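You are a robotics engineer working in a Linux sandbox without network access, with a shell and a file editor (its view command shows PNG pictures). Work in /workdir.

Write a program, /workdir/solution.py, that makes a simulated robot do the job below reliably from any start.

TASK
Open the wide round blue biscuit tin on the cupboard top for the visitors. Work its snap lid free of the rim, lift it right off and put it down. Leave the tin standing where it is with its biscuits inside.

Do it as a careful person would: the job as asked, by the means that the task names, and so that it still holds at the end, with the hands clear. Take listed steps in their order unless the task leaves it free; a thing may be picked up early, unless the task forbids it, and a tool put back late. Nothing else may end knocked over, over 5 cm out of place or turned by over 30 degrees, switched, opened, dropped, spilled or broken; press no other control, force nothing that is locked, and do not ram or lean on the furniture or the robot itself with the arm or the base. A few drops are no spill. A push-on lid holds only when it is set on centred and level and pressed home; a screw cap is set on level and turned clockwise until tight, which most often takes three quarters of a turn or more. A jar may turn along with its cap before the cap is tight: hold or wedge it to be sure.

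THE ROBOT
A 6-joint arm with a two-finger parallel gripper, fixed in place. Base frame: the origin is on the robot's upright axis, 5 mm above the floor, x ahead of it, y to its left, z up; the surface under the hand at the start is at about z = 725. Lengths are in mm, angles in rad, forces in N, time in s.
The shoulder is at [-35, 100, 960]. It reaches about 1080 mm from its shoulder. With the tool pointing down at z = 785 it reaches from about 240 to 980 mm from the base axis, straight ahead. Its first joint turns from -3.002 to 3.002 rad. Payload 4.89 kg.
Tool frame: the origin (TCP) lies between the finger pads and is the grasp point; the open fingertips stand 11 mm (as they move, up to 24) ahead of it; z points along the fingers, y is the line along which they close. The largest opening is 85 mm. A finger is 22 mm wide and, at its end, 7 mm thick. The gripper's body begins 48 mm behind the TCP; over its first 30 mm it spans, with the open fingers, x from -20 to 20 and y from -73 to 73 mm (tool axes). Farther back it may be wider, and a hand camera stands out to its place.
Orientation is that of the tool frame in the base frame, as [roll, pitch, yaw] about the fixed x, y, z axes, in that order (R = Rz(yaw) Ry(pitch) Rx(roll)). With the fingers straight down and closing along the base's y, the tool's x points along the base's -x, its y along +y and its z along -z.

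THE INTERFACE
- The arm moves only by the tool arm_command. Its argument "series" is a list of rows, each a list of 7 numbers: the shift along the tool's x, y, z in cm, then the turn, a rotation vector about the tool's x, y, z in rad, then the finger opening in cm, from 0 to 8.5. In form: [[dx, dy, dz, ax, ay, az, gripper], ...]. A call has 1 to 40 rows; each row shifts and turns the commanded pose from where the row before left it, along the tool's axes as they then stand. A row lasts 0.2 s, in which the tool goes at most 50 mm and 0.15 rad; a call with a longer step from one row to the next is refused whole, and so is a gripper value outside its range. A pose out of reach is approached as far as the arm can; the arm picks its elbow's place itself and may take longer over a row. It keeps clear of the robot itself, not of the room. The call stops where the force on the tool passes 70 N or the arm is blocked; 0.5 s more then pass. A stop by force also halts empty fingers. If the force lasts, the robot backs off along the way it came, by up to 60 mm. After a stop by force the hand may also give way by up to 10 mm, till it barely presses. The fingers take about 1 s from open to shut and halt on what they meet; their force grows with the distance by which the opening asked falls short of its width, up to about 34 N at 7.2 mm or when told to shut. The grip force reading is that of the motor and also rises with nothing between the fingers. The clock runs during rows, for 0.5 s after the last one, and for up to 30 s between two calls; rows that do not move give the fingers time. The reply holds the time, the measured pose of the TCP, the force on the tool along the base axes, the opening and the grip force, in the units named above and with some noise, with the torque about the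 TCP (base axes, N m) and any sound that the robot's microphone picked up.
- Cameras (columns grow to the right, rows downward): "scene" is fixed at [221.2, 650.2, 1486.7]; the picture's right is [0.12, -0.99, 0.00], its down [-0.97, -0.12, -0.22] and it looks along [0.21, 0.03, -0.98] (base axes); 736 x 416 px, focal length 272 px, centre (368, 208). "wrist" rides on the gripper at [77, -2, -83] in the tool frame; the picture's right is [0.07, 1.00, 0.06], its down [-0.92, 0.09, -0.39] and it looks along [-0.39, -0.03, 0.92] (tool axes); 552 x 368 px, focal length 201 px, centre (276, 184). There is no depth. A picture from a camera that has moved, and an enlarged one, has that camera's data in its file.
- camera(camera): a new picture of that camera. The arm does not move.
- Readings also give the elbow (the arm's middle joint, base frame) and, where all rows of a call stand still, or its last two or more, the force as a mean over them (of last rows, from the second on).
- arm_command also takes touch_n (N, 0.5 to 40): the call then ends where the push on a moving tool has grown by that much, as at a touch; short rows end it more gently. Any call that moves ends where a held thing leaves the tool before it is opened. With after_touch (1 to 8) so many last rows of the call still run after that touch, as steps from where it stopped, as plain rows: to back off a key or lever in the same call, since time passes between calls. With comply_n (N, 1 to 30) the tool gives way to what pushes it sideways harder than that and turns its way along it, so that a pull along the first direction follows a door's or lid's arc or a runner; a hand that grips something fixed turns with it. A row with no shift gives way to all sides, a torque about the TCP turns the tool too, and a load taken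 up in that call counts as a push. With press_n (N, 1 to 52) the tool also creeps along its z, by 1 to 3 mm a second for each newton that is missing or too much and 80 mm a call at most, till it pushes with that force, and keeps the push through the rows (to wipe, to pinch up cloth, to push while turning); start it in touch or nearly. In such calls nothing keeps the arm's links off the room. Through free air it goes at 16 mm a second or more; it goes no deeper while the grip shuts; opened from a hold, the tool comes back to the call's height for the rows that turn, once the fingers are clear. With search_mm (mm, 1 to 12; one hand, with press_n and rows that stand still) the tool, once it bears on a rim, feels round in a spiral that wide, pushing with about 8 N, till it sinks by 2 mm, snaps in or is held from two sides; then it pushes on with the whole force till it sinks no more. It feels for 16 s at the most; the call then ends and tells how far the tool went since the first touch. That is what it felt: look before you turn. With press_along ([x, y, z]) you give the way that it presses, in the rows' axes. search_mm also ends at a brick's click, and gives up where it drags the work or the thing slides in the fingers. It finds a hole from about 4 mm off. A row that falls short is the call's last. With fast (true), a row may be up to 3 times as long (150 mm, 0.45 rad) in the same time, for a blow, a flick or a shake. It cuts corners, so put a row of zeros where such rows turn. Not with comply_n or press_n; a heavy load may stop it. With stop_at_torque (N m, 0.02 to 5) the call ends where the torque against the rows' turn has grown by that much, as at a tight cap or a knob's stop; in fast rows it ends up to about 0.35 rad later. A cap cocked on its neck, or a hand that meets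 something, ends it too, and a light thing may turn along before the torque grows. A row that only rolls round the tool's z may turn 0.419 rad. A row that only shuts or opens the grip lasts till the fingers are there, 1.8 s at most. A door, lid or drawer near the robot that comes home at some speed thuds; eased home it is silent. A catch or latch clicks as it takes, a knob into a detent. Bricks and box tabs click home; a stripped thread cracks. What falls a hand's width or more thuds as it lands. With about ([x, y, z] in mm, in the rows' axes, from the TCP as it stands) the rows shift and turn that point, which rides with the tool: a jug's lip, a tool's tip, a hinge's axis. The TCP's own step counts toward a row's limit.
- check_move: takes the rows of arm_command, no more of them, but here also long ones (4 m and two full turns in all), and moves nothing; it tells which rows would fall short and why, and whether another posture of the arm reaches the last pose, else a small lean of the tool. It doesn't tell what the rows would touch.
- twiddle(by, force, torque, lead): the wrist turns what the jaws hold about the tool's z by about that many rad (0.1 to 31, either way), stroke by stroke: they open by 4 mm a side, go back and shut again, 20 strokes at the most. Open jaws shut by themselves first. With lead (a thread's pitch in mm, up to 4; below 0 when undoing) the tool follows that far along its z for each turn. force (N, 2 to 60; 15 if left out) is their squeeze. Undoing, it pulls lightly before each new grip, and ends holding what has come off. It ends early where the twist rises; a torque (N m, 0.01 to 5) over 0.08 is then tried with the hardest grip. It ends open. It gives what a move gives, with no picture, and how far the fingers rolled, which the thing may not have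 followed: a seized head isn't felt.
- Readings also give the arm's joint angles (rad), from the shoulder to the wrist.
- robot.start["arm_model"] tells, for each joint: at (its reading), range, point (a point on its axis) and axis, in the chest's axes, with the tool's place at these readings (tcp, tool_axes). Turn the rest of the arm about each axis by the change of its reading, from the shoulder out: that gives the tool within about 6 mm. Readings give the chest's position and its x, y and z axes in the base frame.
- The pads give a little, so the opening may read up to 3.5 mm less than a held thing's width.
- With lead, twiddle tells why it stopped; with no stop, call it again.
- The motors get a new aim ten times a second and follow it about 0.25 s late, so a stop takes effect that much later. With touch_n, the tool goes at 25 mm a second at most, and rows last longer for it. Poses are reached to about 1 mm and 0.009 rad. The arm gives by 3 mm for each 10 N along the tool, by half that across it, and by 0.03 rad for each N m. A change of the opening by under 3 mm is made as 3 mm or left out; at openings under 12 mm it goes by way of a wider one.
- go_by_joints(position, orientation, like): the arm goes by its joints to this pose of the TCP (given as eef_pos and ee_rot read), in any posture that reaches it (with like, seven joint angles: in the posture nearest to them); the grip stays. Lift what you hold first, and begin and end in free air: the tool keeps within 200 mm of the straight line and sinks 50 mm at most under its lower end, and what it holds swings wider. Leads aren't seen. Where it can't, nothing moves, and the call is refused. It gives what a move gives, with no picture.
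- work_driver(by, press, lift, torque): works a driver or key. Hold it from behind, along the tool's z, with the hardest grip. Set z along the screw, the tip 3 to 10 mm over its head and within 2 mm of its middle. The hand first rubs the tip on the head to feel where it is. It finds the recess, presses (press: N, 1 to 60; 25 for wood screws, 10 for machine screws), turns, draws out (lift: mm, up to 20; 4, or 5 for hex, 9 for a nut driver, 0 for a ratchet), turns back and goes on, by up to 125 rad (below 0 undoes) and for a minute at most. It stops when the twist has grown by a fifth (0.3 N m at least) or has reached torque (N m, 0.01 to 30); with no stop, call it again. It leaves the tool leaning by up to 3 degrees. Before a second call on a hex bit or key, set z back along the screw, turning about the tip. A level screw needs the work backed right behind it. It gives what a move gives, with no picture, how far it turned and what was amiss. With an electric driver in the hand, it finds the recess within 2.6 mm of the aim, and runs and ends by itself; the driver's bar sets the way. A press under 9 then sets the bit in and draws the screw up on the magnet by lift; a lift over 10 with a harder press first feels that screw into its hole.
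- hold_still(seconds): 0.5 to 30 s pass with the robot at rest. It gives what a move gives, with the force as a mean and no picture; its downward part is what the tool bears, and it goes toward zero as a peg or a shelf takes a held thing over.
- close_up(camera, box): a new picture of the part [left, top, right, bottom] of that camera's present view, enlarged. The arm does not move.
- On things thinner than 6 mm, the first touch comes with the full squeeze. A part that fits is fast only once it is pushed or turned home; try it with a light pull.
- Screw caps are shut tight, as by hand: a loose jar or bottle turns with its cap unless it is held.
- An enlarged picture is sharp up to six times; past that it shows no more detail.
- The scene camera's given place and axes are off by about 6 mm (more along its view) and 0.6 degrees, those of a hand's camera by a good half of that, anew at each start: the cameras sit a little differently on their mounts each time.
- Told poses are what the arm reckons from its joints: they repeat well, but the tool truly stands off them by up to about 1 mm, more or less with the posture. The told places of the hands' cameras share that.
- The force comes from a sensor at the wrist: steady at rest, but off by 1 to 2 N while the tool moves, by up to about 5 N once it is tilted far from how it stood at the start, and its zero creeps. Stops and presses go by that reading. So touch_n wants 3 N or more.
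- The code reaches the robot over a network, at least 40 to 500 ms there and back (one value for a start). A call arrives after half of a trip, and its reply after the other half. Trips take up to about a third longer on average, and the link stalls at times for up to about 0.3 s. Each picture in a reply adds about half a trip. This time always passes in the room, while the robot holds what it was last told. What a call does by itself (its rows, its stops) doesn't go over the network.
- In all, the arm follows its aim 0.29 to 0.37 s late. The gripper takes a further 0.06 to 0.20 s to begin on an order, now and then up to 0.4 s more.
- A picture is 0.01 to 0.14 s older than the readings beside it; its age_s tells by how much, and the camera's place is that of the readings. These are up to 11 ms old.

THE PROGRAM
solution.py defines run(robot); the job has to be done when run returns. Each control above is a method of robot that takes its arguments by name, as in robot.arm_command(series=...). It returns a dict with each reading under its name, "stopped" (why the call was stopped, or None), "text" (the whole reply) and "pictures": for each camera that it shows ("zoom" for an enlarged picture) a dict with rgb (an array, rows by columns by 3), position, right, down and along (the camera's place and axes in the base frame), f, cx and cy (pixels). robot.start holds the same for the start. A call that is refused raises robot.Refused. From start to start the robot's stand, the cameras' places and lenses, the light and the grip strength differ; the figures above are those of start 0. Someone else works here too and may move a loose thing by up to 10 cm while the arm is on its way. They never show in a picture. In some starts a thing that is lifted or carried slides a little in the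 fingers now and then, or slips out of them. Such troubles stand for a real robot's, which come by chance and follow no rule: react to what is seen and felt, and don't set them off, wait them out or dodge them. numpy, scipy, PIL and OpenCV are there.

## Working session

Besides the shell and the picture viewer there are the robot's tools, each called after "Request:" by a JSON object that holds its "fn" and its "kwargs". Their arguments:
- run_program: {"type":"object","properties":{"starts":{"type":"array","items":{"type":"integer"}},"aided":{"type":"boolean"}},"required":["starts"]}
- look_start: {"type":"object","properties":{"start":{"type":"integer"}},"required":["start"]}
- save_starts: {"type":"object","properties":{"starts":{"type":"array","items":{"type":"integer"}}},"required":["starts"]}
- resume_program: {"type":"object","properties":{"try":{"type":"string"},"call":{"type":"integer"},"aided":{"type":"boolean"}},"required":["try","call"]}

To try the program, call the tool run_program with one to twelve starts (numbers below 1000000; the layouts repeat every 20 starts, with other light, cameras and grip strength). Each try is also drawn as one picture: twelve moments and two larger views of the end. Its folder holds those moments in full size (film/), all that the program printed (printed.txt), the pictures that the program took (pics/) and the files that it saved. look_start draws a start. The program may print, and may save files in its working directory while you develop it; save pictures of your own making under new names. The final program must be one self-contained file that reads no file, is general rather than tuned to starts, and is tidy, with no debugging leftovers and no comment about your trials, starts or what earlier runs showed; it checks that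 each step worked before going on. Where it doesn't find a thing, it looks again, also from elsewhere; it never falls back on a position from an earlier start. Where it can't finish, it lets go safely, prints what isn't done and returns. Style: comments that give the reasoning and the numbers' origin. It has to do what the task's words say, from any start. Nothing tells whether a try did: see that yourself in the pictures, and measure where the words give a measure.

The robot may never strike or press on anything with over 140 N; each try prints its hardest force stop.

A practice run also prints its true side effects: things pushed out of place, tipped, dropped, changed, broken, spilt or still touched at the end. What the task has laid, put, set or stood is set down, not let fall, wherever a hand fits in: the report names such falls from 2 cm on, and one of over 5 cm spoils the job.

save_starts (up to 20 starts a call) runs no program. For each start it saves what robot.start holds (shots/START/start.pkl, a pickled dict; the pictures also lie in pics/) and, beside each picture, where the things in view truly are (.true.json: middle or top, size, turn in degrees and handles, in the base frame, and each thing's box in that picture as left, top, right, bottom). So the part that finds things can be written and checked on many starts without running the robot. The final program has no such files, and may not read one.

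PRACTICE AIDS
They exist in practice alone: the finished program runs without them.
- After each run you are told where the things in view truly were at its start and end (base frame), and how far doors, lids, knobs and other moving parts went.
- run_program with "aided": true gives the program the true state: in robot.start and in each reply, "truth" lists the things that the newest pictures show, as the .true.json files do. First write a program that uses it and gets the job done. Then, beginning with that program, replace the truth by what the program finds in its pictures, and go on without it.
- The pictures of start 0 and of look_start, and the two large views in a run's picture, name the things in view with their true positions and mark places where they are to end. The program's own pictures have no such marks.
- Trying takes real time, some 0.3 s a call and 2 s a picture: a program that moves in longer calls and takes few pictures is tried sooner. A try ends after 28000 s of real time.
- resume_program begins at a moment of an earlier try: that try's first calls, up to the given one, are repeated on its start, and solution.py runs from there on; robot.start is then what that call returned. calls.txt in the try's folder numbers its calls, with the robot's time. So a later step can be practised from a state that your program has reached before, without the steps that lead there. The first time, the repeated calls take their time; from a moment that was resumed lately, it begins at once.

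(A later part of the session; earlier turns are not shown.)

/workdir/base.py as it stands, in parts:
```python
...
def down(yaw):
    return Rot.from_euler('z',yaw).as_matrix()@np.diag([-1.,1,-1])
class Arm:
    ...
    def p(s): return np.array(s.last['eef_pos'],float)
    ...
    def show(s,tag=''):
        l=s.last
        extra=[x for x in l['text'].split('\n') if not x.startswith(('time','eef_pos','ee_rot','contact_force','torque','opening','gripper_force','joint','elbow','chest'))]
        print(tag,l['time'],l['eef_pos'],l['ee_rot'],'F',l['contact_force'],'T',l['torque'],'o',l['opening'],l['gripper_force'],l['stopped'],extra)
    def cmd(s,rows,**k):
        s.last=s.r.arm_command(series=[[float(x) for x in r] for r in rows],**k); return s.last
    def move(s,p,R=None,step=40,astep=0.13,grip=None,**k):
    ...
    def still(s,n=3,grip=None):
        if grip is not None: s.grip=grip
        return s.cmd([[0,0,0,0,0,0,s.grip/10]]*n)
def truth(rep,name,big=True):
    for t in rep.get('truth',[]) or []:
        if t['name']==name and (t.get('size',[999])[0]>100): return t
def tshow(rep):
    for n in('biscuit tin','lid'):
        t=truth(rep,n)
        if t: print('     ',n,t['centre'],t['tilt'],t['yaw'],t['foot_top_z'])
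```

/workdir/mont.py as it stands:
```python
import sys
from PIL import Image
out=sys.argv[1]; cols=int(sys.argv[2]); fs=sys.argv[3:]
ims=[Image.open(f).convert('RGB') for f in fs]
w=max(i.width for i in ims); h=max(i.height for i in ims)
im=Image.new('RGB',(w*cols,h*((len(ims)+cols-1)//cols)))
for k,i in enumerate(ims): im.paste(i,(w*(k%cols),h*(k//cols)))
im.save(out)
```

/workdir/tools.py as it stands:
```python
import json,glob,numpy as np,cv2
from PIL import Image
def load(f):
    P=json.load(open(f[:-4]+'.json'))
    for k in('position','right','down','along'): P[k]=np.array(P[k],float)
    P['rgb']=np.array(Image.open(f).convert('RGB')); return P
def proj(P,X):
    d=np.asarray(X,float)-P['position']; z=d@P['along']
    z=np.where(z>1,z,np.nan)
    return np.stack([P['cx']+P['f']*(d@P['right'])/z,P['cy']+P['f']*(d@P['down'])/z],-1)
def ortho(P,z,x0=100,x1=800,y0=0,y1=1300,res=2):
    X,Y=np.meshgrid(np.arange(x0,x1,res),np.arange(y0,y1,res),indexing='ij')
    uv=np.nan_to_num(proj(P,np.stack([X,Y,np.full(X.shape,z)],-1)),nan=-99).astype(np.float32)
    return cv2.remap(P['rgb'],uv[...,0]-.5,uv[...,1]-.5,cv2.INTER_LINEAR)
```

View /workdir/v.png

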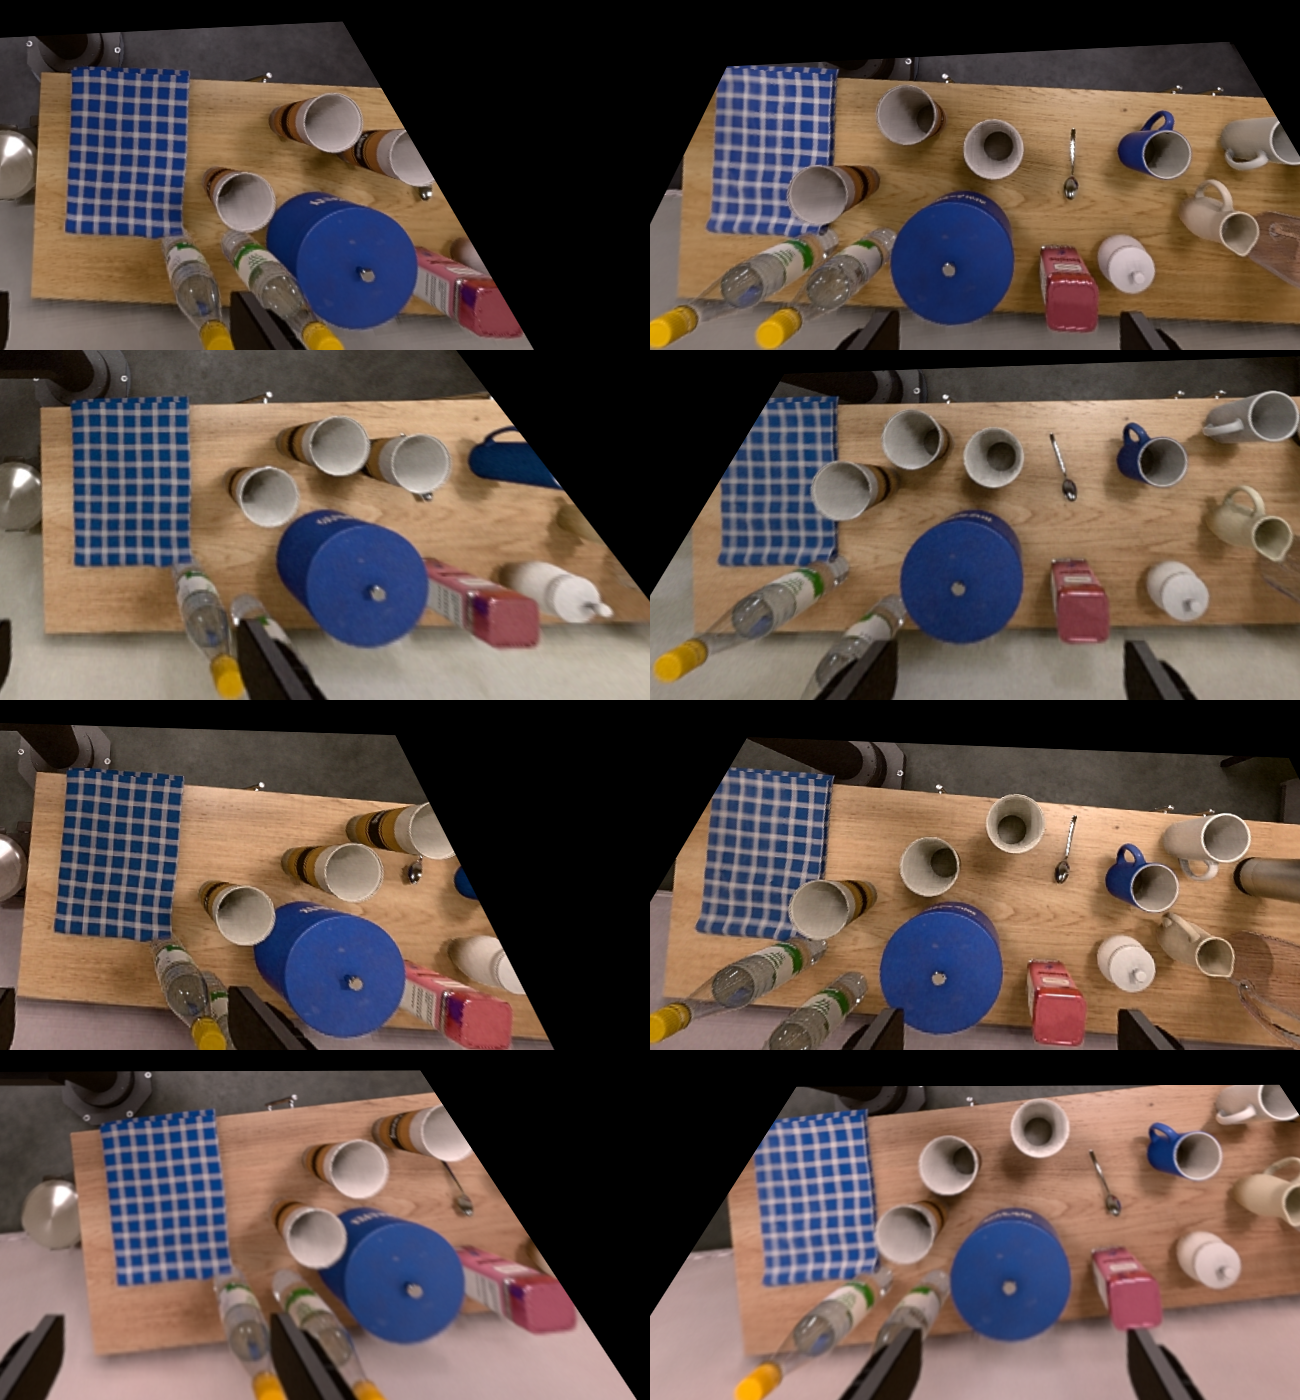

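```bash
cd /workdir; cat > e3.py <<'E'
import json
def run(robot):
    a=Arm(robot)
    t=truth(robot.start,'biscuit tin'); c=np.array(t['centre']); z0,top=t['foot_top_z']
    yaw=np.radians(t['yaw']+90)
    tw=np.array(truth(robot.start,'tea towel')['centre'])
    R=down(0)
    a.move([a.p[0],a.p[1],max(a.p[2],top+220)],R)
    a.move([c[0],c[1],top+220],R)
    a.move([c[0],c[1],top+29],R,grip=45); a.show('low')
    a.still(1,grip=27)
    a.still(3,grip=0); a.show('shut')
    a.cmd([[0,0,-0.1,0,0,0,0]]*6+[[0]*7]*3); a.show('up')
    a.move(a.p+[0,0,30],step=4); a.show('up')
    a.move(a.p+[0,0,150],step=20); a.show('up')
    robot.camera(camera='wrist')
    off={0:[0,0],1:[175,-55],5:[195,-95],2:[100,-40]}[{634:0,646:1,731:5,636:2}[int(c[1])]]
    q=tw[:2]+np.array([[np.cos(yaw),-np.sin(yaw)],[np.sin(yaw),np.cos(yaw)]])@off
    a.move([*q,a.p[2]],R,step=20); a.show('over')
    robot.camera(camera='wrist')
    a.move([*q,z0+43+30],R,step=20); a.still(3); a.show('low')
    tshow(robot.camera(camera='wrist'))
    a.move([*q,z0+43-6],R,step=2,touch_n=3); a.show('touch')
    a.still(3); a.show('rest')
    tshow(robot.camera(camera='wrist'))
    a.still(2,grip=45); a.show('open')
    tshow(robot.camera(camera='wrist'))
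    a.move(a.p+[0,0,200])
    tshow(robot.camera(camera='wrist'))
    robot.hold_still(seconds=2)
    r=robot.camera(camera='wrist'); tshow(r); print(truth(r,'tea towel'))
    a.move([c[0]-50,c[1],top+220],R)
    robot.camera(camera='wrist')
    a.move([c[0]-150,c[1]-250,top+260],R)
    robot.camera(camera='wrist')
E
cat base.py e3.py > solution.py
```

```text
(no output)
```

Request:
{"fn": "run_program", "kwargs": {"starts": [0,1,5], "aided": true}}

```text
start 0: the program ran to its end; ended at 54 s after 27 calls; force stops 0; side effects: none; picture: runs/004_start0/film.png
truly, at the start (base frame, mm): biscuit tin middle [580.0, 634.0, 767.0], turned -92.0 degrees; lid middle [586.0, 476.0, 935.0], turned -60.0 degrees; lid middle [584.0, 358.0, 935.0], turned -132.0 degrees; paper cup middle [342.0, 570.0, 781.0], turned -165.0 degrees; paper cup middle [464.0, 438.0, 781.0], turned 13.0 degrees; water bottle middle [586.0, 476.0, 831.0], turned -60.0 degrees; water bottle middle [584.0, 358.0, 831.0], turned -132.0 degrees; lid middle [580.0, 634.0, 813.0], turned -92.0 degrees; paper cup middle [394.0, 702.0, 781.0], turned -16.0 degrees; tea towel middle [405.0, 262.0, 728.0], its own corners [[243.0, 383.0, 722.0], [245.0, 378.0, 725.0], [251.0, 379.0, 729.0], [256.0, 379.0, 731.0]], 27% lying open
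truly, at the end (base frame, mm): biscuit tin middle [580.0, 634.0, 767.0], turned -92.0 degrees; lid middle [584.0, 358.0, 935.0], turned -132.0 degrees; lid middle [586.0, 476.0, 935.0], turned -60.0 degrees; paper cup middle [464.0, 438.0, 781.0], turned 13.0 degrees; water bottle middle [584.0, 358.0, 831.0], turned -132.0 degrees; water bottle middle [586.0, 476.0, 831.0], turned -60.0 degrees; lid middle [405.0, 263.0, 746.0], turned -92.0 degrees; paper cup middle [342.0, 570.0, 781.0], turned -165.0 degrees; tea towel middle [405.0, 264.0, 728.0], its own corners [[243.0, 384.0, 724.0], [245.0, 380.0, 726.0], [251.0, 381.0, 729.0], [256.0, 380.0, 731.0]], 26% lying open; biscuit middle [546.0, 592.0, 739.0], turned 14.0 degrees; biscuit middle [612.0, 585.0, 732.0], turned -174.0 degrees; paper cup middle [394.0, 702.0, 781.0], turned -16.0 degrees; biscuit middle [530.0, 653.0, 739.0], turned -33.0 degrees
truly, parts that move: right cupboard door turns from 0 (shut) to 108 (open) degrees: 0 at the start, 0 to 0 on the way, 0 at the end
34.2, 838.7] [-3.142, -0.002, 3.142] F [-0.4, -0.1, 0.0] T [0.01, -0.06, 0.0] o 45.1 0.2 None []
shut 9.6 [580.5, 634.0, 838.5] [-3.142, 0.0, 3.142] F [-0.3, -0.2, 0.1] T [0.03, -0.05, 0.01] o 21.1 33.2 None ['mean force: [-0.28, -0.06, -0.01]', 'heard: pop']
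up 12.5 [580.6, 634.3, 844.2] [-3.142, 0.0, 3.142] F [-0.2, -0.2, -1.9] T [0.04, -0.03, 0.0] o 21.1 33.5 None ['mean force: [-0.03, -0.22, -1.98]']
up 15.2 [580.2, 634.2, 874.5] [-3.142, 0.0, 3.142] F [-0.9, -0.1, -2.4] T [0.01, -0.13, 0.0] o 21.1 34.3 None []
up 17.9 [580.4, 634.3, 1023.3] [-3.142, -0.002, 3.142] F [-0.3, -0.9, -1.8] T [0.15, -0.05, 0.0] o 21.1 33.4 None []
over 24.0 [403.3, 262.1, 1022.8] [-3.142, 0.0, 3.142] F [0.0, -0.1, -1.7] T [0.04, 0.02, 0.01] o 21.1 33.9 None []
low 30.1 [406.1, 262.8, 798.3] [-3.141, 0.009, 3.142] F [0.0, -0.4, -1.2] T [0.05, 0.02, 0.01] o 21.1 33.9 None ['mean force: [-0.08, -0.17, -1.14]']
      biscuit tin [580.0, 634.0, 767.0] 0 -92.0 [725.0, 810.0]
      lid [406.0, 263.0, 772.0] 1 -92.0 [754.0, 790.0]
touch 35.0 [405.2, 262.6, 772.5] [3.135, 0.0, -3.141] F [0.0, -0.7, 0.9] T [0.01, 0.0, 0.02] o 21.1 33.8 stopped in row 16: the force on the tool changed by as much as was asked; the commanded pose now lies on the row's line, as far along as the tool got ["stopped in row 16: the force on the tool changed by as much as was asked; the commanded pose now lies on the row's line, as far along as the tool got"]
rest 36.8 [405.2, 262.5, 772.4] [3.136, 0.0, 3.142] F [-0.1, -0.9, 0.9] T [0.02, -0.02, 0.01] o 21.1 34.0 None ['mean force: [-0.04, -1.07, 0.89]']
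      biscuit tin [580.0, 634.0, 767.0] 0 -92.0 [725.0, 810.0]
      lid [405.0, 263.0, 746.0] 0 -92.0 [729.0, 764.0]
open 39.5 [405.2, 262.5, 772.4] [3.136, 0.0, 3.142] F [-0.3, 0.0, -0.1] T [0.0, -0.04, 0.01] o 44.8 0.0 None ['mean force: [-0.05, -0.13, 0.13]']
      biscuit tin [580.0, 634.0, 767.0] 0 -92.0 [725.0, 810.0]
      lid [405.0, 263.0, 746.0] 1 -92.0 [728.0, 765.0]
      biscuit tin [580.0, 634.0, 767.0] 0 -92.0 [725.0, 810.0]
      lid [405.0, 263.0, 746.0] 1 -92.0 [728.0, 765.0]
      biscuit tin [580.0, 634.0, 767.0] 0 -92.0 [725.0, 810.0]
      lid [405.0, 263.0, 746.0] 1 -92.0 [728.0, 765.0]
{'name': 'tea towel', 'centre': [405.0, 264.0, 728.0], 'corners': [[573.0, 366.0, 730.0], [243.0, 384.0, 724.0], [239.0, 153.0, 726.0], [565.0, 140.0, 725.0]], 'top_z': 744.0, 'own_corners': [[243.0, 384.0, 724.0], [245.0, 380.0, 726.0], [251.0, 381.0, 729.0], [256.0, 380.0, 731.0]], 'lies_open': 0.26}

start 1: the program ran to its end; ended at 43 s after 27 calls; force stops 0; side effects: none; picture: runs/004_start1/film.png
truly, at the start (base frame, mm): biscuit tin middle [517.0, 646.0, 765.0], turned -89.0 degrees; lid middle [537.0, 371.0, 933.0], turned -129.0 degrees; paper cup middle [365.0, 473.0, 779.0], turned 61.0 degrees; paper cup middle [287.0, 578.0, 779.0], turned -147.0 degrees; water bottle middle [537.0, 371.0, 829.0], turned -129.0 degrees; lid middle [616.0, 488.0, 933.0], turned -26.0 degrees; tea towel middle [364.0, 265.0, 725.0], its own corners [[195.0, 376.0, 720.0], [197.0, 372.0, 723.0], [203.0, 373.0, 727.0], [208.0, 373.0, 729.0]], 27% lying open; water bottle middle [616.0, 488.0, 829.0], turned -26.0 degrees; lid middle [517.0, 646.0, 811.0], turned -89.0 degrees; paper cup middle [314.0, 702.0, 779.0], turned -26.0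 degrees
truly, at the end (base frame, mm): biscuit tin middle [517.0, 646.0, 765.0], turned -89.0 degrees; lid middle [537.0, 371.0, 933.0], turned -129.0 degrees; lid middle [616.0, 488.0, 933.0], turned -26.0 degrees; paper cup middle [365.0, 473.0, 779.0], turned 61.0 degrees; water bottle middle [537.0, 371.0, 829.0], turned -129.0 degrees; paper cup middle [287.0, 578.0, 779.0], turned -147.0 degrees; tea towel middle [364.0, 265.0, 725.0], its own corners [[195.0, 376.0, 722.0], [197.0, 372.0, 724.0], [203.0, 373.0, 727.0], [208.0, 373.0, 729.0]], 26% lying open; water bottle middle [616.0, 488.0, 829.0], turned -26.0 degrees; biscuit middle [486.0, 602.0, 737.0], turned 17.0 degrees; lid middle [539.0, 213.0, 744.0], turned -88.0 degrees; paper cup middle [314.0, 702.0, 779.0], turned -26.0 degrees; biscuit middle [551.0, 599.0, 730.0], turned -171.0 degrees; biscuit middle [466.0, 663.0, 737.0], turned -30.0 degrees
4.9 [517.7, 645.8, 837.0] [-3.14, 0.0, -3.14] F [0.7, 0.4, 0.2] T [-0.05, 0.09, -0.01] o 45.1 0.0 None []
shut 8.1 [517.7, 645.9, 836.6] [-3.14, 0.0, 3.135] F [0.3, 0.1, 0.8] T [0.06, 0.01, 0.0] o 21.1 27.7 None ['mean force: [0.35, 0.18, 0.64]']
up 10.6 [517.3, 646.1, 842.6] [-3.14, 0.0, 3.135] F [-0.2, -0.4, -1.0] T [0.06, -0.05, -0.01] o 21.1 27.8 None ['mean force: [-0.23, -0.19, -1.05]', 'heard: pop']
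up 12.9 [517.8, 646.2, 872.3] [-3.14, -0.002, 3.135] F [0.4, 0.6, -1.1] T [-0.09, 0.03, -0.01] o 21.1 28.0 None []
up 15.2 [517.8, 646.4, 1021.7] [-3.14, -0.002, 3.135] F [0.2, 0.1, -1.1] T [-0.02, 0.02, 0.0] o 21.1 27.6 None []
over 20.4 [541.3, 212.7, 1020.8] [3.14, 0.0, -3.14] F [-0.2, 0.1, -0.6] T [-0.02, -0.04, 0.0] o 21.1 28.2 None []
low 25.0 [541.5, 213.0, 797.1] [3.138, 0.003, -3.14] F [0.0, 0.2, -0.6] T [-0.03, -0.01, -0.01] o 21.1 27.4 None ['mean force: [0.14, 0.24, -0.5]']
      biscuit tin [517.0, 646.0, 765.0] 0 -89.0 [723.0, 808.0]
      lid [541.0, 213.0, 771.0] 0 -88.0 [753.0, 789.0]
touch 29.0 [540.0, 213.0, 769.8] [3.14, 0.003, -3.138] F [0.5, -0.5, 0.8] T [0.16, 0.03, -0.03] o 21.1 28.4 stopped in row 16: the force on the tool changed by as much as was asked; the commanded pose now lies on the row's line, as far along as the tool got ["stopped in row 16: the force on the tool changed by as much as was asked; the commanded pose now lies on the row's line, as far along as the tool got"]
rest 30.3 [540.1, 212.9, 770.0] [3.14, 0.003, -3.138] F [0.4, -0.4, 0.5] T [0.13, 0.04, 0.0] o 21.1 27.5 None ['mean force: [0.41, -0.56, 0.56]']
      biscuit tin [517.0, 646.0, 765.0] 0 -89.0 [723.0, 808.0]
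      lid [540.0, 213.0, 744.0] 1 -88.0 [724.0, 764.0]
open 32.2 [540.2, 213.0, 770.0] [-3.14, -0.003, -3.138] F [0.1, -0.4, 0.6] T [0.06, 0.01, 0.0] o 44.9 0.0 None ['mean force: [0.07, -0.26, 0.26]']
      biscuit tin [517.0, 646.0, 765.0] 0 -89.0 [723.0, 808.0]
      lid [539.0, 213.0, 744.0] 2 -88.0 [722.0, 766.0]
      biscuit tin [517.0, 646.0, 765.0] 0 -89.0 [723.0, 808.0]
      lid [539.0, 213.0, 744.0] 2 -88.0 [722.0, 766.0]
      biscuit tin [517.0, 646.0, 765.0] 0 -89.0 [723.0, 808.0]
      lid [539.0, 213.0, 744.0] 2 -88.0 [722.0, 766.0]
{'name': 'tea towel', 'centre': [364.0, 265.0, 725.0], 'corners': [[525.0, 378.0, 728.0], [195.0, 376.0, 722.0], [204.0, 145.0, 724.0], [532.0, 152.0, 724.0]], 'top_z': 742.0, 'own_corners': [[195.0, 376.0, 722.0], [197.0, 372.0, 724.0], [203.0, 373.0, 727.0], [208.0, 373.0, 729.0]], 'lies_open': 0.26}

start 5: the program ran to its end; ended at 48 s after 27 calls; force stops 0; side effects: none; picture: runs/004_start5/film.png
truly, at the start (base frame, mm): biscuit tin middle [506.0, 731.0, 780.0], turned -84.0 degrees; lid middle [551.0, 459.0, 947.0], turned -124.0 degrees; water bottle middle [551.0, 459.0, 844.0], turned -124.0 degrees; tea towel middle [388.0, 337.0, 740.0], its own corners [[210.0, 432.0, 735.0], [212.0, 428.0, 737.0], [218.0, 430.0, 741.0], [223.0, 430.0, 743.0]], 27% lying open; lid middle [561.0, 575.0, 947.0], turned -51.0 degrees
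truly, at the end (base frame, mm): biscuit tin middle [506.0, 730.0, 780.0], turned -84.0 degrees; lid middle [551.0, 459.0, 947.0], turned -124.0 degrees; lid middle [561.0, 575.0, 947.0], turned -51.0 degrees; paper cup middle [419.0, 570.0, 793.0], turned 67.0 degrees; water bottle middle [551.0, 459.0, 844.0], turned -124.0 degrees; paper cup middle [313.0, 637.0, 793.0], turned -175.0 degrees; water bottle middle [561.0, 575.0, 844.0], turned -51.0 degrees; tea towel middle [388.0, 338.0, 740.0], its own corners [[210.0, 432.0, 734.0], [212.0, 428.0, 737.0], [218.0, 430.0, 742.0], [223.0, 430.0, 743.0]], 26% lying open; biscuit middle [478.0, 684.0, 752.0], turned 22.0 degrees; paper cup middle [257.0, 779.0, 793.0], turned -18.0 degrees; biscuit middle [453.0, 742.0, 752.0], turned -25.0 degrees; biscuit middle [544.0, 687.0, 745.0], turned -166.0 degrees
3.14, -0.002, -3.141] F [-0.1, -0.2, 0.1] T [0.01, -0.02, 0.01] o 45.1 0.0 None []
shut 10.4 [506.7, 730.4, 851.5] [3.141, -0.002, -3.141] F [-0.1, 0.8, 0.5] T [-0.03, -0.02, 0.01] o 20.9 33.8 None ['mean force: [-0.2, 0.54, 0.23]']
up 13.1 [506.8, 730.5, 856.7] [3.141, -0.002, -3.141] F [0.5, 0.4, -1.5] T [-0.06, 0.07, -0.03] o 20.9 33.8 None ['mean force: [0.19, 0.25, -1.59]', 'heard: pop']
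up 15.7 [507.0, 730.4, 886.7] [3.141, -0.002, -3.141] F [0.0, 0.1, -2.1] T [-0.01, 0.0, 0.0] o 20.9 33.8 None []
up 18.2 [507.1, 730.2, 1036.6] [-3.14, -0.002, -3.141] F [-0.1, 0.3, -1.6] T [-0.05, 0.0, -0.01] o 20.9 33.6 None []
over 24.3 [590.4, 262.2, 1036.8] [3.141, -0.002, -3.141] F [0.3, 0.4, -1.8] T [-0.07, 0.03, 0.01] o 20.4 34.2 None []
low 29.5 [591.7, 262.9, 810.5] [3.141, -0.002, -3.141] F [0.0, 0.0, -1.1] T [0.01, -0.01, -0.01] o 19.9 33.8 None ['mean force: [-0.03, 0.1, -1.2]']
      biscuit tin [506.0, 730.0, 780.0] 0 -84.0 [737.0, 822.0]
      lid [591.0, 260.0, 781.0] 10 -87.0 [745.0, 817.0]
touch 31.9 [591.9, 262.7, 803.0] [3.141, -0.002, -3.141] F [0.3, 0.0, -1.2] T [0.01, 0.06, -0.01] o 19.9 34.0 stopped in row 7: the force on the tool changed by as much as was asked; the commanded pose now lies on the row's line, as far along as the tool got ["stopped in row 7: the force on the tool changed by as much as was asked; the commanded pose now lies on the row's line, as far along as the tool got"]
rest 33.5 [591.9, 262.7, 802.9] [3.141, -0.002, -3.141] F [0.1, 0.0, -1.0] T [0.02, 0.02, -0.01] o 19.9 34.1 None ['mean force: [0.25, -0.04, -1.01]']
      biscuit tin [506.0, 730.0, 780.0] 0 -84.0 [737.0, 822.0]
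      lid [591.0, 260.0, 773.0] 10 -87.0 [736.0, 810.0]
open 35.6 [591.7, 262.6, 802.6] [3.141, 0.004, 3.141] F [-0.1, 0.3, -0.6] T [-0.04, -0.01, 0.0] o 45.1 0.0 None ['mean force: [0.11, 0.23, -0.55]']
      biscuit tin [506.0, 730.0, 780.0] 0 -84.0 [737.0, 822.0]
      lid [586.0, 259.0, 757.0] 2 -86.0 [736.0, 777.0]
      biscuit tin [506.0, 730.0, 780.0] 0 -84.0 [737.0, 822.0]
      lid [586.0, 259.0, 757.0] 2 -86.0 [736.0, 777.0]
      biscuit tin [506.0, 730.0, 780.0] 0 -84.0 [737.0, 822.0]
      lid [586.0, 259.0, 757.0] 2 -86.0 [736.0, 777.0]
{'name': 'tea towel', 'centre': [388.0, 338.0, 740.0], 'corners': [[539.0, 464.0, 742.0], [210.0, 432.0, 734.0], [240.0, 203.0, 738.0], [565.0, 241.0, 738.0]], 'top_z': 756.0, 'own_corners': [[210.0, 432.0, 734.0], [212.0, 428.0, 737.0], [218.0, 430.0, 742.0], [223.0, 430.0, 743.0]], 'lies_open': 0.26}
```

```bash
cd /workdir; ls runs/004_start5/pics/*wrist.png; python3 mont.py v.png 3 $(ls runs/004_start5/pics/*wrist.png | tail -n +2)
```

```text
runs/004_start5/pics/000_wrist.png
runs/004_start5/pics/012_wrist.png
runs/004_start5/pics/015_wrist.png
runs/004_start5/pics/019_wrist.png
runs/004_start5/pics/022_wrist.png
runs/004_start5/pics/025_wrist.png
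runs/004_start5/pics/027_wrist.png
runs/004_start5/pics/030_wrist.png
runs/004_start5/pics/032_wrist.png
runs/004_start5/pics/035_wrist.png
```

View /workdir/v.png

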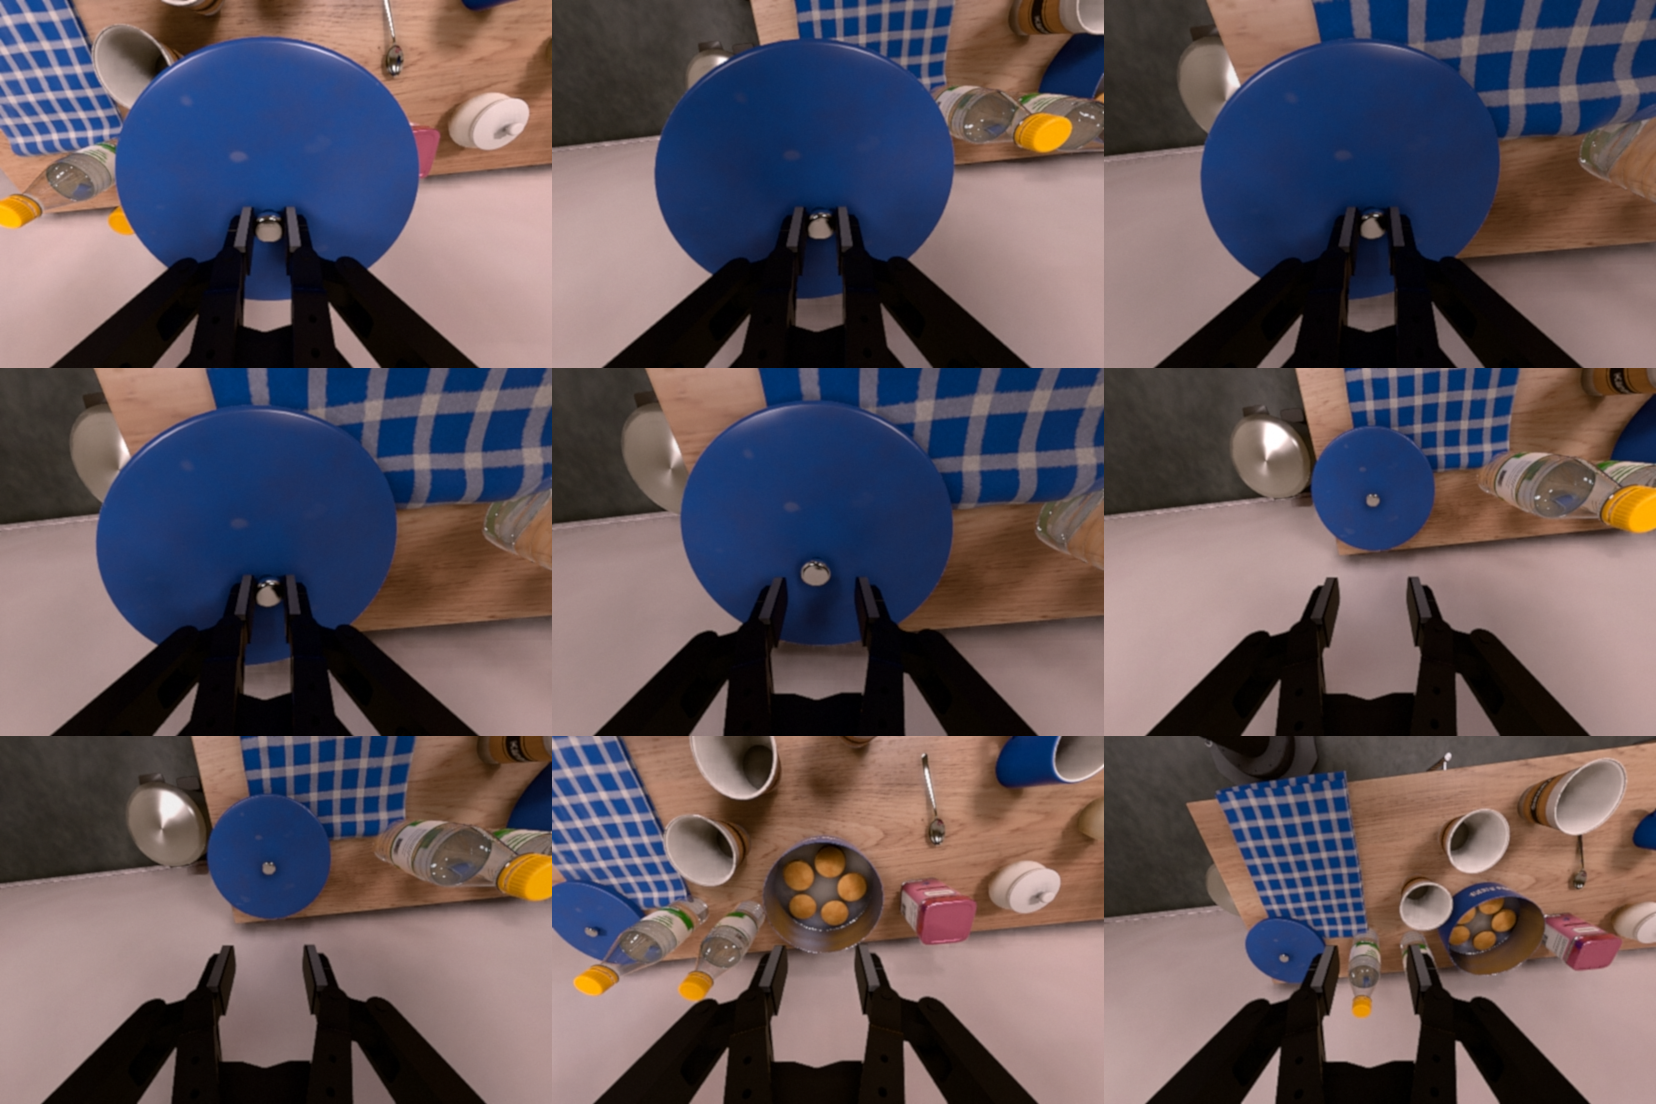

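```bash
cd /workdir; mkdir -p src; cat > src/a_head.py <<'E'
"""Take the snap lid off the blue biscuit tin and set it down on the cupboard top.

The lid is far wider than the jaws, so it is handled by the knob in its middle.
Lengths are in mm, angles in rad and forces in N; the frame is the base frame
unless a comment says otherwise.
"""
from dataclasses import dataclass, replace

import cv2
import numpy as np
from scipy import ndimage
from scipy.optimize import least_squares
from scipy.spatial.transform import Rotation

UP = np.array([0.0, 0.0, 1.0])

# Nominal sizes. They only seed the searches: the lid's place and radius and the
# top's height are measured anew by the hand camera and by touch.
TOP_Z = 725.0         # the cupboard top, as the robot's description gives it
TIN_HEIGHT = 87.0     # from the top to the face of the shut lid
LID_RADIUS = 101.0
SKIRT = 16.0          # from the lid's face down to the edge that it stands on
KNOB_RADIUS = 11.0
KNOB_RISE = 16.0      # from the lid's face up to the middle of the knob's chrome cap


class Unfinished(Exception):
    """A step could not be done; the text says which."""


def unit(v):
    return v / np.linalg.norm(v, axis=-1, keepdims=True)


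def rotation(vector):
    return Rotation.from_rotvec(vector).as_matrix()


def turn_between(a, b):
    """The shortest rotation that takes direction a to direction b."""
    return Rotation.align_vectors([b], [a])[0].as_matrix()


def disc(radius):
    """A round kernel; the radius is in cells."""
    r = int(np.ceil(radius))
    return (np.hypot(*np.mgrid[-r:r + 1, -r:r + 1]) <= radius).astype(np.uint8)


def mean_over_ring(image, inner, outer):
    """At each cell, the mean of the image between two radii (in cells) round it."""
    r = int(np.ceil(outer))
    distance = np.hypot(*np.mgrid[-r:r + 1, -r:r + 1])
    kernel = ((distance >= inner) & (distance <= outer)).astype(np.float32)
    return cv2.filter2D(image.astype(np.float32), -1, kernel / kernel.sum(),
                        borderType=cv2.BORDER_CONSTANT)


# ------------------------------------------------------------------ pictures

class View:
    """A picture with its camera's geometry."""

    def __init__(self, picture, tool_axes=None):
        self.rgb = np.asarray(picture["rgb"], np.float32)
        self.f = picture["f"]
        # Array indices count from the first pixel's middle, cx and cy from its corner.
        self.middle = np.array([picture["cx"], picture["cy"]]) - 0.5
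        self.told_place = np.array(picture["position"], float)
        self.told_axes = np.array([picture[k] for k in ("right", "down", "along")], float)
        self.tool_axes = tool_axes
        self.place, self.axes = self.told_place, self.told_axes
        red, green, blue = np.moveaxis(cv2.GaussianBlur(self.rgb, (0, 0), 0.7), 2, 0)
        # Blue less red is high on the tin and about zero or below on wood, walls, chrome
        # and the black fingers. It mixes linearly, so edges are found between pixels.
        self.blueness = blue - red
        # Ratios hold in any brightness; the added 6 keeps grain in the dark from passing.
        self.blue = (blue > 1.45 * red + 6) & (blue > 1.12 * green)

    def correct(self, mount):
        """Apply a hand camera's mounting error: a shift and a turn, in tool axes."""
        self.place = self.told_place + self.tool_axes @ mount[:3]
        self.axes = self.told_axes @ rotation(self.tool_axes @ mount[3:]).T
        return self

    def project(self, points):
        """Pixels (column, row) of points; far outside for those behind the camera."""
        local = (points - self.place) @ self.axes.T
        depth = local[..., 2:]
        pixels = self.middle + self.f * local[..., :2] / np.maximum(depth, 1.0)
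        return np.where(depth > 1.0, pixels, -1e4)

    def rays(self, pixels):
        flat = (pixels - self.middle) / self.f
        return unit(flat @ self.axes[:2] + self.axes[2])

    def on_plane(self, pixels, point, normal):
        rays = self.rays(pixels)
        reach = (point - self.place) @ normal / (rays @ normal)
        return self.place + rays * np.expand_dims(reach, -1)

    def sample(self, image, points, outside=np.nan):
        """What the image shows at a two-dimensional array of points."""
        pixels = np.clip(self.project(points), -1e4, 1e4).astype(np.float32)
        return cv2.remap(image.astype(np.float32), pixels[..., 0], pixels[..., 1],
                         cv2.INTER_LINEAR, borderValue=(outside,) * 4)


class Grid:
    """A level square of cells, on which pictures are laid out to scale."""

    def __init__(self, centre, half_width, cell):
        steps = np.arange(-half_width, half_width + cell, cell)
        self.cell = cell
        self.xy = np.stack(np.meshgrid(centre[0] + steps, centre[1] + steps, indexing="ij"), -1)

    def at(self, z):
        return np.dstack([self.xy, np.full(self.xy.shape[:2], z)])

    def distance(self, point):
        return np.linalg.norm(self.xy - point[:2], axis=-1)

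    def best(self, score):
        """The place and the value of the highest score."""
        index = np.unravel_index(np.argmax(score), score.shape)
        return self.xy[index], score[index]


E
cat > src/b_lid.py <<'E'
# ------------------------------------------------------------ finding the lid

@dataclass
class Lid:
    centre: np.ndarray    # the middle of its upper face
    normal: np.ndarray
    radius: float = LID_RADIUS

    @property
    def knob(self):
        return self.centre + KNOB_RISE * self.normal

    @property
    def tilt(self):
        return float(np.arccos(np.clip(self.normal[2], -1, 1)))

    def spokes(self, count):
        angles = np.linspace(0, 2 * np.pi, count, endpoint=False)
        flat = np.stack([np.cos(angles), np.sin(angles), np.zeros(count)], -1)
        return flat @ turn_between(UP, self.normal).T


def blue_discs(view, z):
    """Rough places of lid-sized patches of plain blue at height z, as (score, place).

    The checked towel is only about half blue and the mug is too small. Blue that goes
    on past the lid's size counts against a patch, and a spot in its middle (the knob)
    counts for it: that ranks the robot's own blue caps below the tin.
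    """
    grid = Grid((0, 0), 1150, 5.0)    # all that the arm can reach
    blue = view.sample(view.blue, grid.at(z), outside=0)
    r = LID_RADIUS / grid.cell
    filled = mean_over_ring(blue, 0.3 * r, 0.9 * r)
    score = (filled - 0.6 * mean_over_ring(blue, 1.15 * r, 1.5 * r)
             + 0.5 * np.minimum(1 - mean_over_ring(blue, 0, 0.25 * r), 0.2))
    score[filled < 0.72] = 0
    found = []
    for _ in range(3):
        xy, value = grid.best(score)
        if value < 0.5:
            break
        found.append((float(value), np.array([*xy, z])))
        score[grid.distance(xy) < 2 * LID_RADIUS] = 0
    return found


def knob_pixels(view):
    """The middles of compact spots that lie in plain blue, as the chrome knob does."""
    count, labels, stats, middles = cv2.connectedComponentsWithStats(
        (~view.blue).astype(np.uint8), connectivity=4)
    rows, columns = np.indices(labels.shape)
    found = []
    for i in range(1, count):
        width, height, area = stats[i, 2:]
        size = max(width, height) / 2
        # The knob's size in the picture when it is from 700 to 70 mm away.
        if not (1 / 700 < size / (view.f * KNOB_RADIUS) < 1 / 70
                and min(width, height) > 0.8 * size and area > 0.5 * width * height):
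            continue
        distance = np.hypot(columns - middles[i, 0], rows - middles[i, 1])
        if view.blue[(distance > 1.4 * size) & (distance < 3.5 * size)].mean() > 0.85:
            found.append((middles[i], size))
    return found


def knob_near(view, point, within):
    """The pixel of the knob if it shows within that many mm of the point, else None."""
    scale = view.f / ((point - view.place) @ view.axes[2])    # pixels per mm
    spots = [(np.linalg.norm(pixel - view.project(point)) / scale, tuple(pixel))
             for pixel, size in knob_pixels(view) if 0.6 < size / scale / KNOB_RADIUS < 1.5]
    return np.array(min(spots)[1]) if spots and min(spots)[0] < within else None


def triangulate_knob(first, second):
    """The knob's place from two views, or None if no two spots' rays meet in one."""
    best, least = None, 6.0    # the mounting error lets rays miss by a few mm
    for pixel_a, size in knob_pixels(first):
        for pixel_b, _ in knob_pixels(second):
            a, b = first.rays(pixel_a), second.rays(pixel_b)
            s, t = np.linalg.lstsq(np.stack([a, -b], 1), second.place - first.place,
                                   rcond=None)[0]
            on_a, on_b = first.place + s * a, second.place + t * b
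            miss = np.linalg.norm(on_a - on_b)
            radius = size * s * (a @ first.axes[2]) / first.f
            if miss < least and 0.6 < radius / KNOB_RADIUS < 1.5:
                best, least = (on_a + on_b) / 2, miss
    return best


def lid_round_knob(views, knob, radius):
    """The lid under this knob, at the lean (up to 45 degrees) that suits the views best."""
    def fit(lid):
        spokes = lid.spokes(48)[:, None]
        score = -0.05 * lid.tilt    # level, where the pictures leave it open
        for view in views:
            blue = view.sample(view.blue, lid.centre + spokes * radii, outside=0.5)
            score += (1.5 * blue[:, :2].mean() - blue[:, 2].mean()) / len(views)
        return score

    radii = radius * np.array([[0.75], [0.95], [1.06]])
    slopes = np.arange(-0.7, 0.71, 0.07)
    normals = [np.array([x, y, np.sqrt(1 - x * x - y * y)])
               for x in slopes for y in slopes if np.hypot(x, y) < 0.71]
    return max((Lid(knob - KNOB_RISE * n, n, radius) for n in normals), key=fit)


SPOKES = 120


def outline_pixels(view, lid, span):
    """Where the blue ends along spokes of the lid, within span mm of its expected edge."""
    pixel = np.linalg.norm(lid.centre - view.place) / view.f    # about one pixel, in mm
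    side = 8    # samples, four pixels: beyond the blur of an edge
    step = pixel / 2
    count = int(span / step) + side + 1
    radii = lid.radius + step * np.arange(-count, count + 1)
    spokes = lid.spokes(SPOKES)
    points = lid.centre + spokes[:, None] * radii[:, None]
    blueness = view.sample(view.blueness, points)
    blue = view.sample(view.blue, points, outside=0) > 0.5
    edges = []
    for spoke, values, is_blue in zip(spokes, blueness, blue):
        ends = [k for k in np.flatnonzero(is_blue[:-1] & ~is_blue[1:])
                if side <= k < len(radii) - side - 1 and is_blue[k - side:k].all()]
        if not ends:
            continue
        k = min(ends, key=lambda end: abs(end - count))
        window = values[k - side:k + side + 2]
        drops = np.maximum(-np.diff(window), 0) ** 2
        if np.isfinite(drops).all() and drops.sum() > 0:
            offset = drops @ np.arange(-side, side + 1) / drops.sum() + 0.5
            edges.append(lid.centre + spoke * (radii[k] + step * offset))
    return view.project(np.reshape(edges, (-1, 3)))


def fit_lid(views, lid, mount, calibrate=False, held=False):
    """Fit the lid's outline and knob to hand-camera views.

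    With calibrate, the radius and the camera's mounting error are fitted too, which
    takes views with the hand turned different ways. A held lid's knob is half hidden,
    so it is instead taken to be near where it was gripped.
    Returns the lid, the mounting error and, for the worst view, the share of the
    outline that was found where the fit has it.
    """
    seed, lean = lid, turn_between(UP, lid.normal)
    knobs = [None if held else knob_near(view, seed.knob, 20) for view in views]

    def unpack(x):
        normal = lean @ unit(np.array([x[3], x[4], 1.0]))
        radius, error = (x[5], x[6:]) if calibrate else (seed.radius, mount)
        for view in views:
            view.correct(error)
        return Lid(seed.knob + x[:3] - KNOB_RISE * normal, normal, radius), error

    def misses(view, pixels, lid):
        """How far outline pixels lie off the lid's edge, in pixels."""
        spokes = unit(view.on_plane(pixels, lid.centre, lid.normal) - lid.centre)
        edge = view.project(lid.centre + lid.radius * spokes)
        outward = unit(view.project(lid.centre + (lid.radius + 1) * spokes) - edge)
        return np.sum((pixels - edge) * outward, axis=-1)

    def residuals(x):
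        lid, error = unpack(x)
        # The square root of a Cauchy loss: fingers, towel checks and the tin's own side
        # give false edges, which must not pull on the fit.
        off = np.concatenate([misses(v, p, lid) for v, p in zip(views, outlines)])
        parts = [np.sign(off) * scale * np.sqrt(np.log1p((off / scale) ** 2))]
        parts += [1.5 * (view.project(lid.knob) - pixel)
                  for view, pixel in zip(views, knobs) if pixel is not None]
        parts.append(x[:3] / (2.0 if held else 50.0))
        if calibrate:
            # The mount is told to about 3.5 mm and 0.006 rad; edges are good to 0.5 pixel.
            parts.append(0.5 * error / np.repeat([3.5, 0.006], 3))
        return np.concatenate(parts)

    x = np.concatenate([np.zeros(5), [seed.radius], mount]) if calibrate else np.zeros(5)
    for span, scale in ((25, 4.0), (12, 1.5), (5, 0.7)):
        outlines = [outline_pixels(view, unpack(x)[0], span) for view in views]
        x = least_squares(residuals, x, x_scale="jac", max_nfev=30).x
    lid, error = unpack(x)
    share = min(np.sum(np.abs(misses(v, p, lid)) < 1.5) for v, p in zip(views, outlines))
    return lid, error, share / SPOKES


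E
cat > t1.py <<'E'
exec(open('src/a_head.py').read()+open('src/b_lid.py').read())
import pickle,json,time,glob
from tools import load
np.set_printoptions(precision=2, suppress=True, linewidth=200)
for s in range(20):
    d=pickle.load(open(f'shots/{s}/start.pkl','rb'))
    t=[t for t in json.load(open(f'shots/{s}/pics/000_scene.true.json'))['things'] if t['name']=='biscuit tin'][0]
    print(s,[[(round(a,2),(b-t['centre'])[:2]) for a,b in blue_discs(View(d['pictures'][c]),812)] for c in('scene','wrist')])
D=np.diag([-1.,1,-1])
for s in (0,1,2,3,4,5):
    fs=sorted(glob.glob(f'runs/003_start{s}/pics/*wrist.png'))[1:5]
    V=[View(load(f),D) for f in fs]
    t=[t for t in json.load(open(f'shots/{s}/pics/000_scene.true.json'))['things'] if t['name']=='biscuit tin'][0]
    c=np.array([*t['centre'][:2],t['foot_top_z'][1]+2])
    t0=time.time()
    k=triangulate_knob(V[2],V[3])
    l=lid_round_knob(V[2:],k,101)
    t1=time.time()
    l2,m,sh=fit_lid(V[2:],l,np.zeros(6),calibrate=True)
    print(s,k-c,l.normal,l2.centre-c,l2.normal,l2.radius,m,sh,t1-t0,time.time()-t1)
fs=sorted(glob.glob(f'runs/004_start5/pics/*wrist.png'))[1:6]
for f,p in zip(fs,[[507.1, 730.2, 1036.6],[590.4, 262.2, 1036.8],[591.7, 262.9, 810.5],[591.9, 262.7, 802.9],[591.7, 262.6, 802.6-14]]):
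    l,m,sh=fit_lid([View(load(f),D)],Lid(np.array(p)-[0,0,27],UP),np.zeros(6),held=True)
    print(l.centre-p,l.normal,np.degrees(l.tilt),sh)
E
python3 t1.py
```

```text
0 [[(1.1, array([ 0., -9.])), (0.76, array([ 365., -659.])), (0.56, array([ 335., -859.]))], [(0.91, array([-5., -4.]))]]
1 [[(1.07, array([ -7., -16.])), (0.78, array([ -952., -1716.]))], []]
2 [[(1.09, array([-6.,  4.]))], [(0.85, array([-21., -16.]))]]
3 [[(1.09, array([-3., -1.])), (0.77, array([-1353., -1306.]))], []]
4 [[(1.1, array([ 1., -7.]))], [(0.84, array([-34.,  -2.]))]]
5 [[(1.06, array([9., 4.]))], []]
6 [[(1.09, array([ 0., -7.]))], [(1.02, array([15.,  3.]))]]
7 [[(1.1, array([-12.,   1.]))], []]
8 [[(1.1, array([-6., -2.]))], [(0.91, array([29., -2.]))]]
9 [[(1.09, array([-15., -10.]))], []]
10 [[(1.1, array([ -2., -12.]))], [(0.79, array([-62.,  -7.]))]]
11 [[(1.09, array([-9., -8.]))], [(0.96, array([-19.,  -8.]))]]
12 [[(1.09, array([-13.,  -6.])), (0.8, array([  282., -1346.])), (0.76, array([  402., -1656.]))], []]
13 [[(1.03, array([7., 6.])), (0.73, array([  317., -1324.]))], [(0.98, array([17., 21.]))]]
14 [[(0.9, array([ -4., -19.]))], [(0.8, array([-49., -14.]))]]
15 [[(1.1, array([ 8., -5.]))], [(0.91, array([  3., -10.]))]]
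16 [[(1.09, array([-11.,  -2.]))], [(0.89, array([-16.,  -2.]))]]
17 [[(1.09, array([-3., -5.]))], [(1.03, array([12.,  0.]))]]
18 [[(1.06, array([16.,  2.]))], []]
19 [[(1.1, array([-6.,  8.]))], [(0.89, array([ -6., -47.]))]]
0 [-5.54 -4.48 25.7 ] [0.07 0.   1.  ] [-0.71 -3.38  0.74] [-0.01  0.    1.  ] 100.32326253459205 [ 0.09 -0.02 -0.18 -0.   -0.   -0.01] 0.8583333333333333 0.060082435607910156 0.08881521224975586
1 [-0.67  0.14 16.68] [0. 0. 1.] [-1.32 -0.25  1.64] [-0.01  0.    1.  ] 99.81988506049258 [-0.01  0.01  0.02  0.   -0.    0.  ] 0.8 0.05980873107910156 0.0860903263092041
2 [-0.62  1.36  8.21] [0. 0. 1.] [ -1.69   0.91 -11.18] [-0.01  0.    1.  ] 99.99977379171618 [-0.02  0.01 -0.07  0.    0.    0.  ] 0.8 0.05619549751281738 0.08718562126159668
3 [-7.55 -0.89 21.63] [0.07 0.   1.  ] [-5.99  0.07 -2.6 ] [-0.01  0.    1.  ] 100.62025559485338 [ 0.03 -0.02 -0.16 -0.    0.   -0.  ] 0.9333333333333333 0.05596280097961426 0.08024430274963379
4 [ 0.24  0.04 12.42] [0.07 0.   1.  ] [ 1.42 -0.45 -3.76] [-0.01 -0.    1.  ] 99.82065928434699 [ 0.02  0.01 -0.    0.   -0.01 -0.  ] 0.9 0.05760598182678223 0.07853460311889648
5 [-7.17 -1.69 33.66] [0.14 0.   0.99] [ 3.48 -2.5  -6.16] [-0.01  0.    1.  ] 100.21213791049922 [ 0.21  0.02 -0.47 -0.    0.   -0.  ] 0.975 0.05743408203125 0.08884119987487793
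[  3.45  -2.32 -34.34] [-0.01  0.    1.  ] 0.4383715447875939 0.7666666666666667
[  3.5   -4.17 -37.36] [-0.01  0.13  0.99] 7.389750748559438 0.7333333333333333
[  3.7   -5.3  -37.53] [-0.    0.18  0.98] 10.128098643303675 0.6416666666666667
[  3.29  -4.69 -37.58] [0.01 0.17 0.98] 9.975300552019055 0.65
[ -0.51  -5.87 -40.23] [ 0.01 -0.02  1.  ] 1.4565401601642678 0.7166666666666667
```

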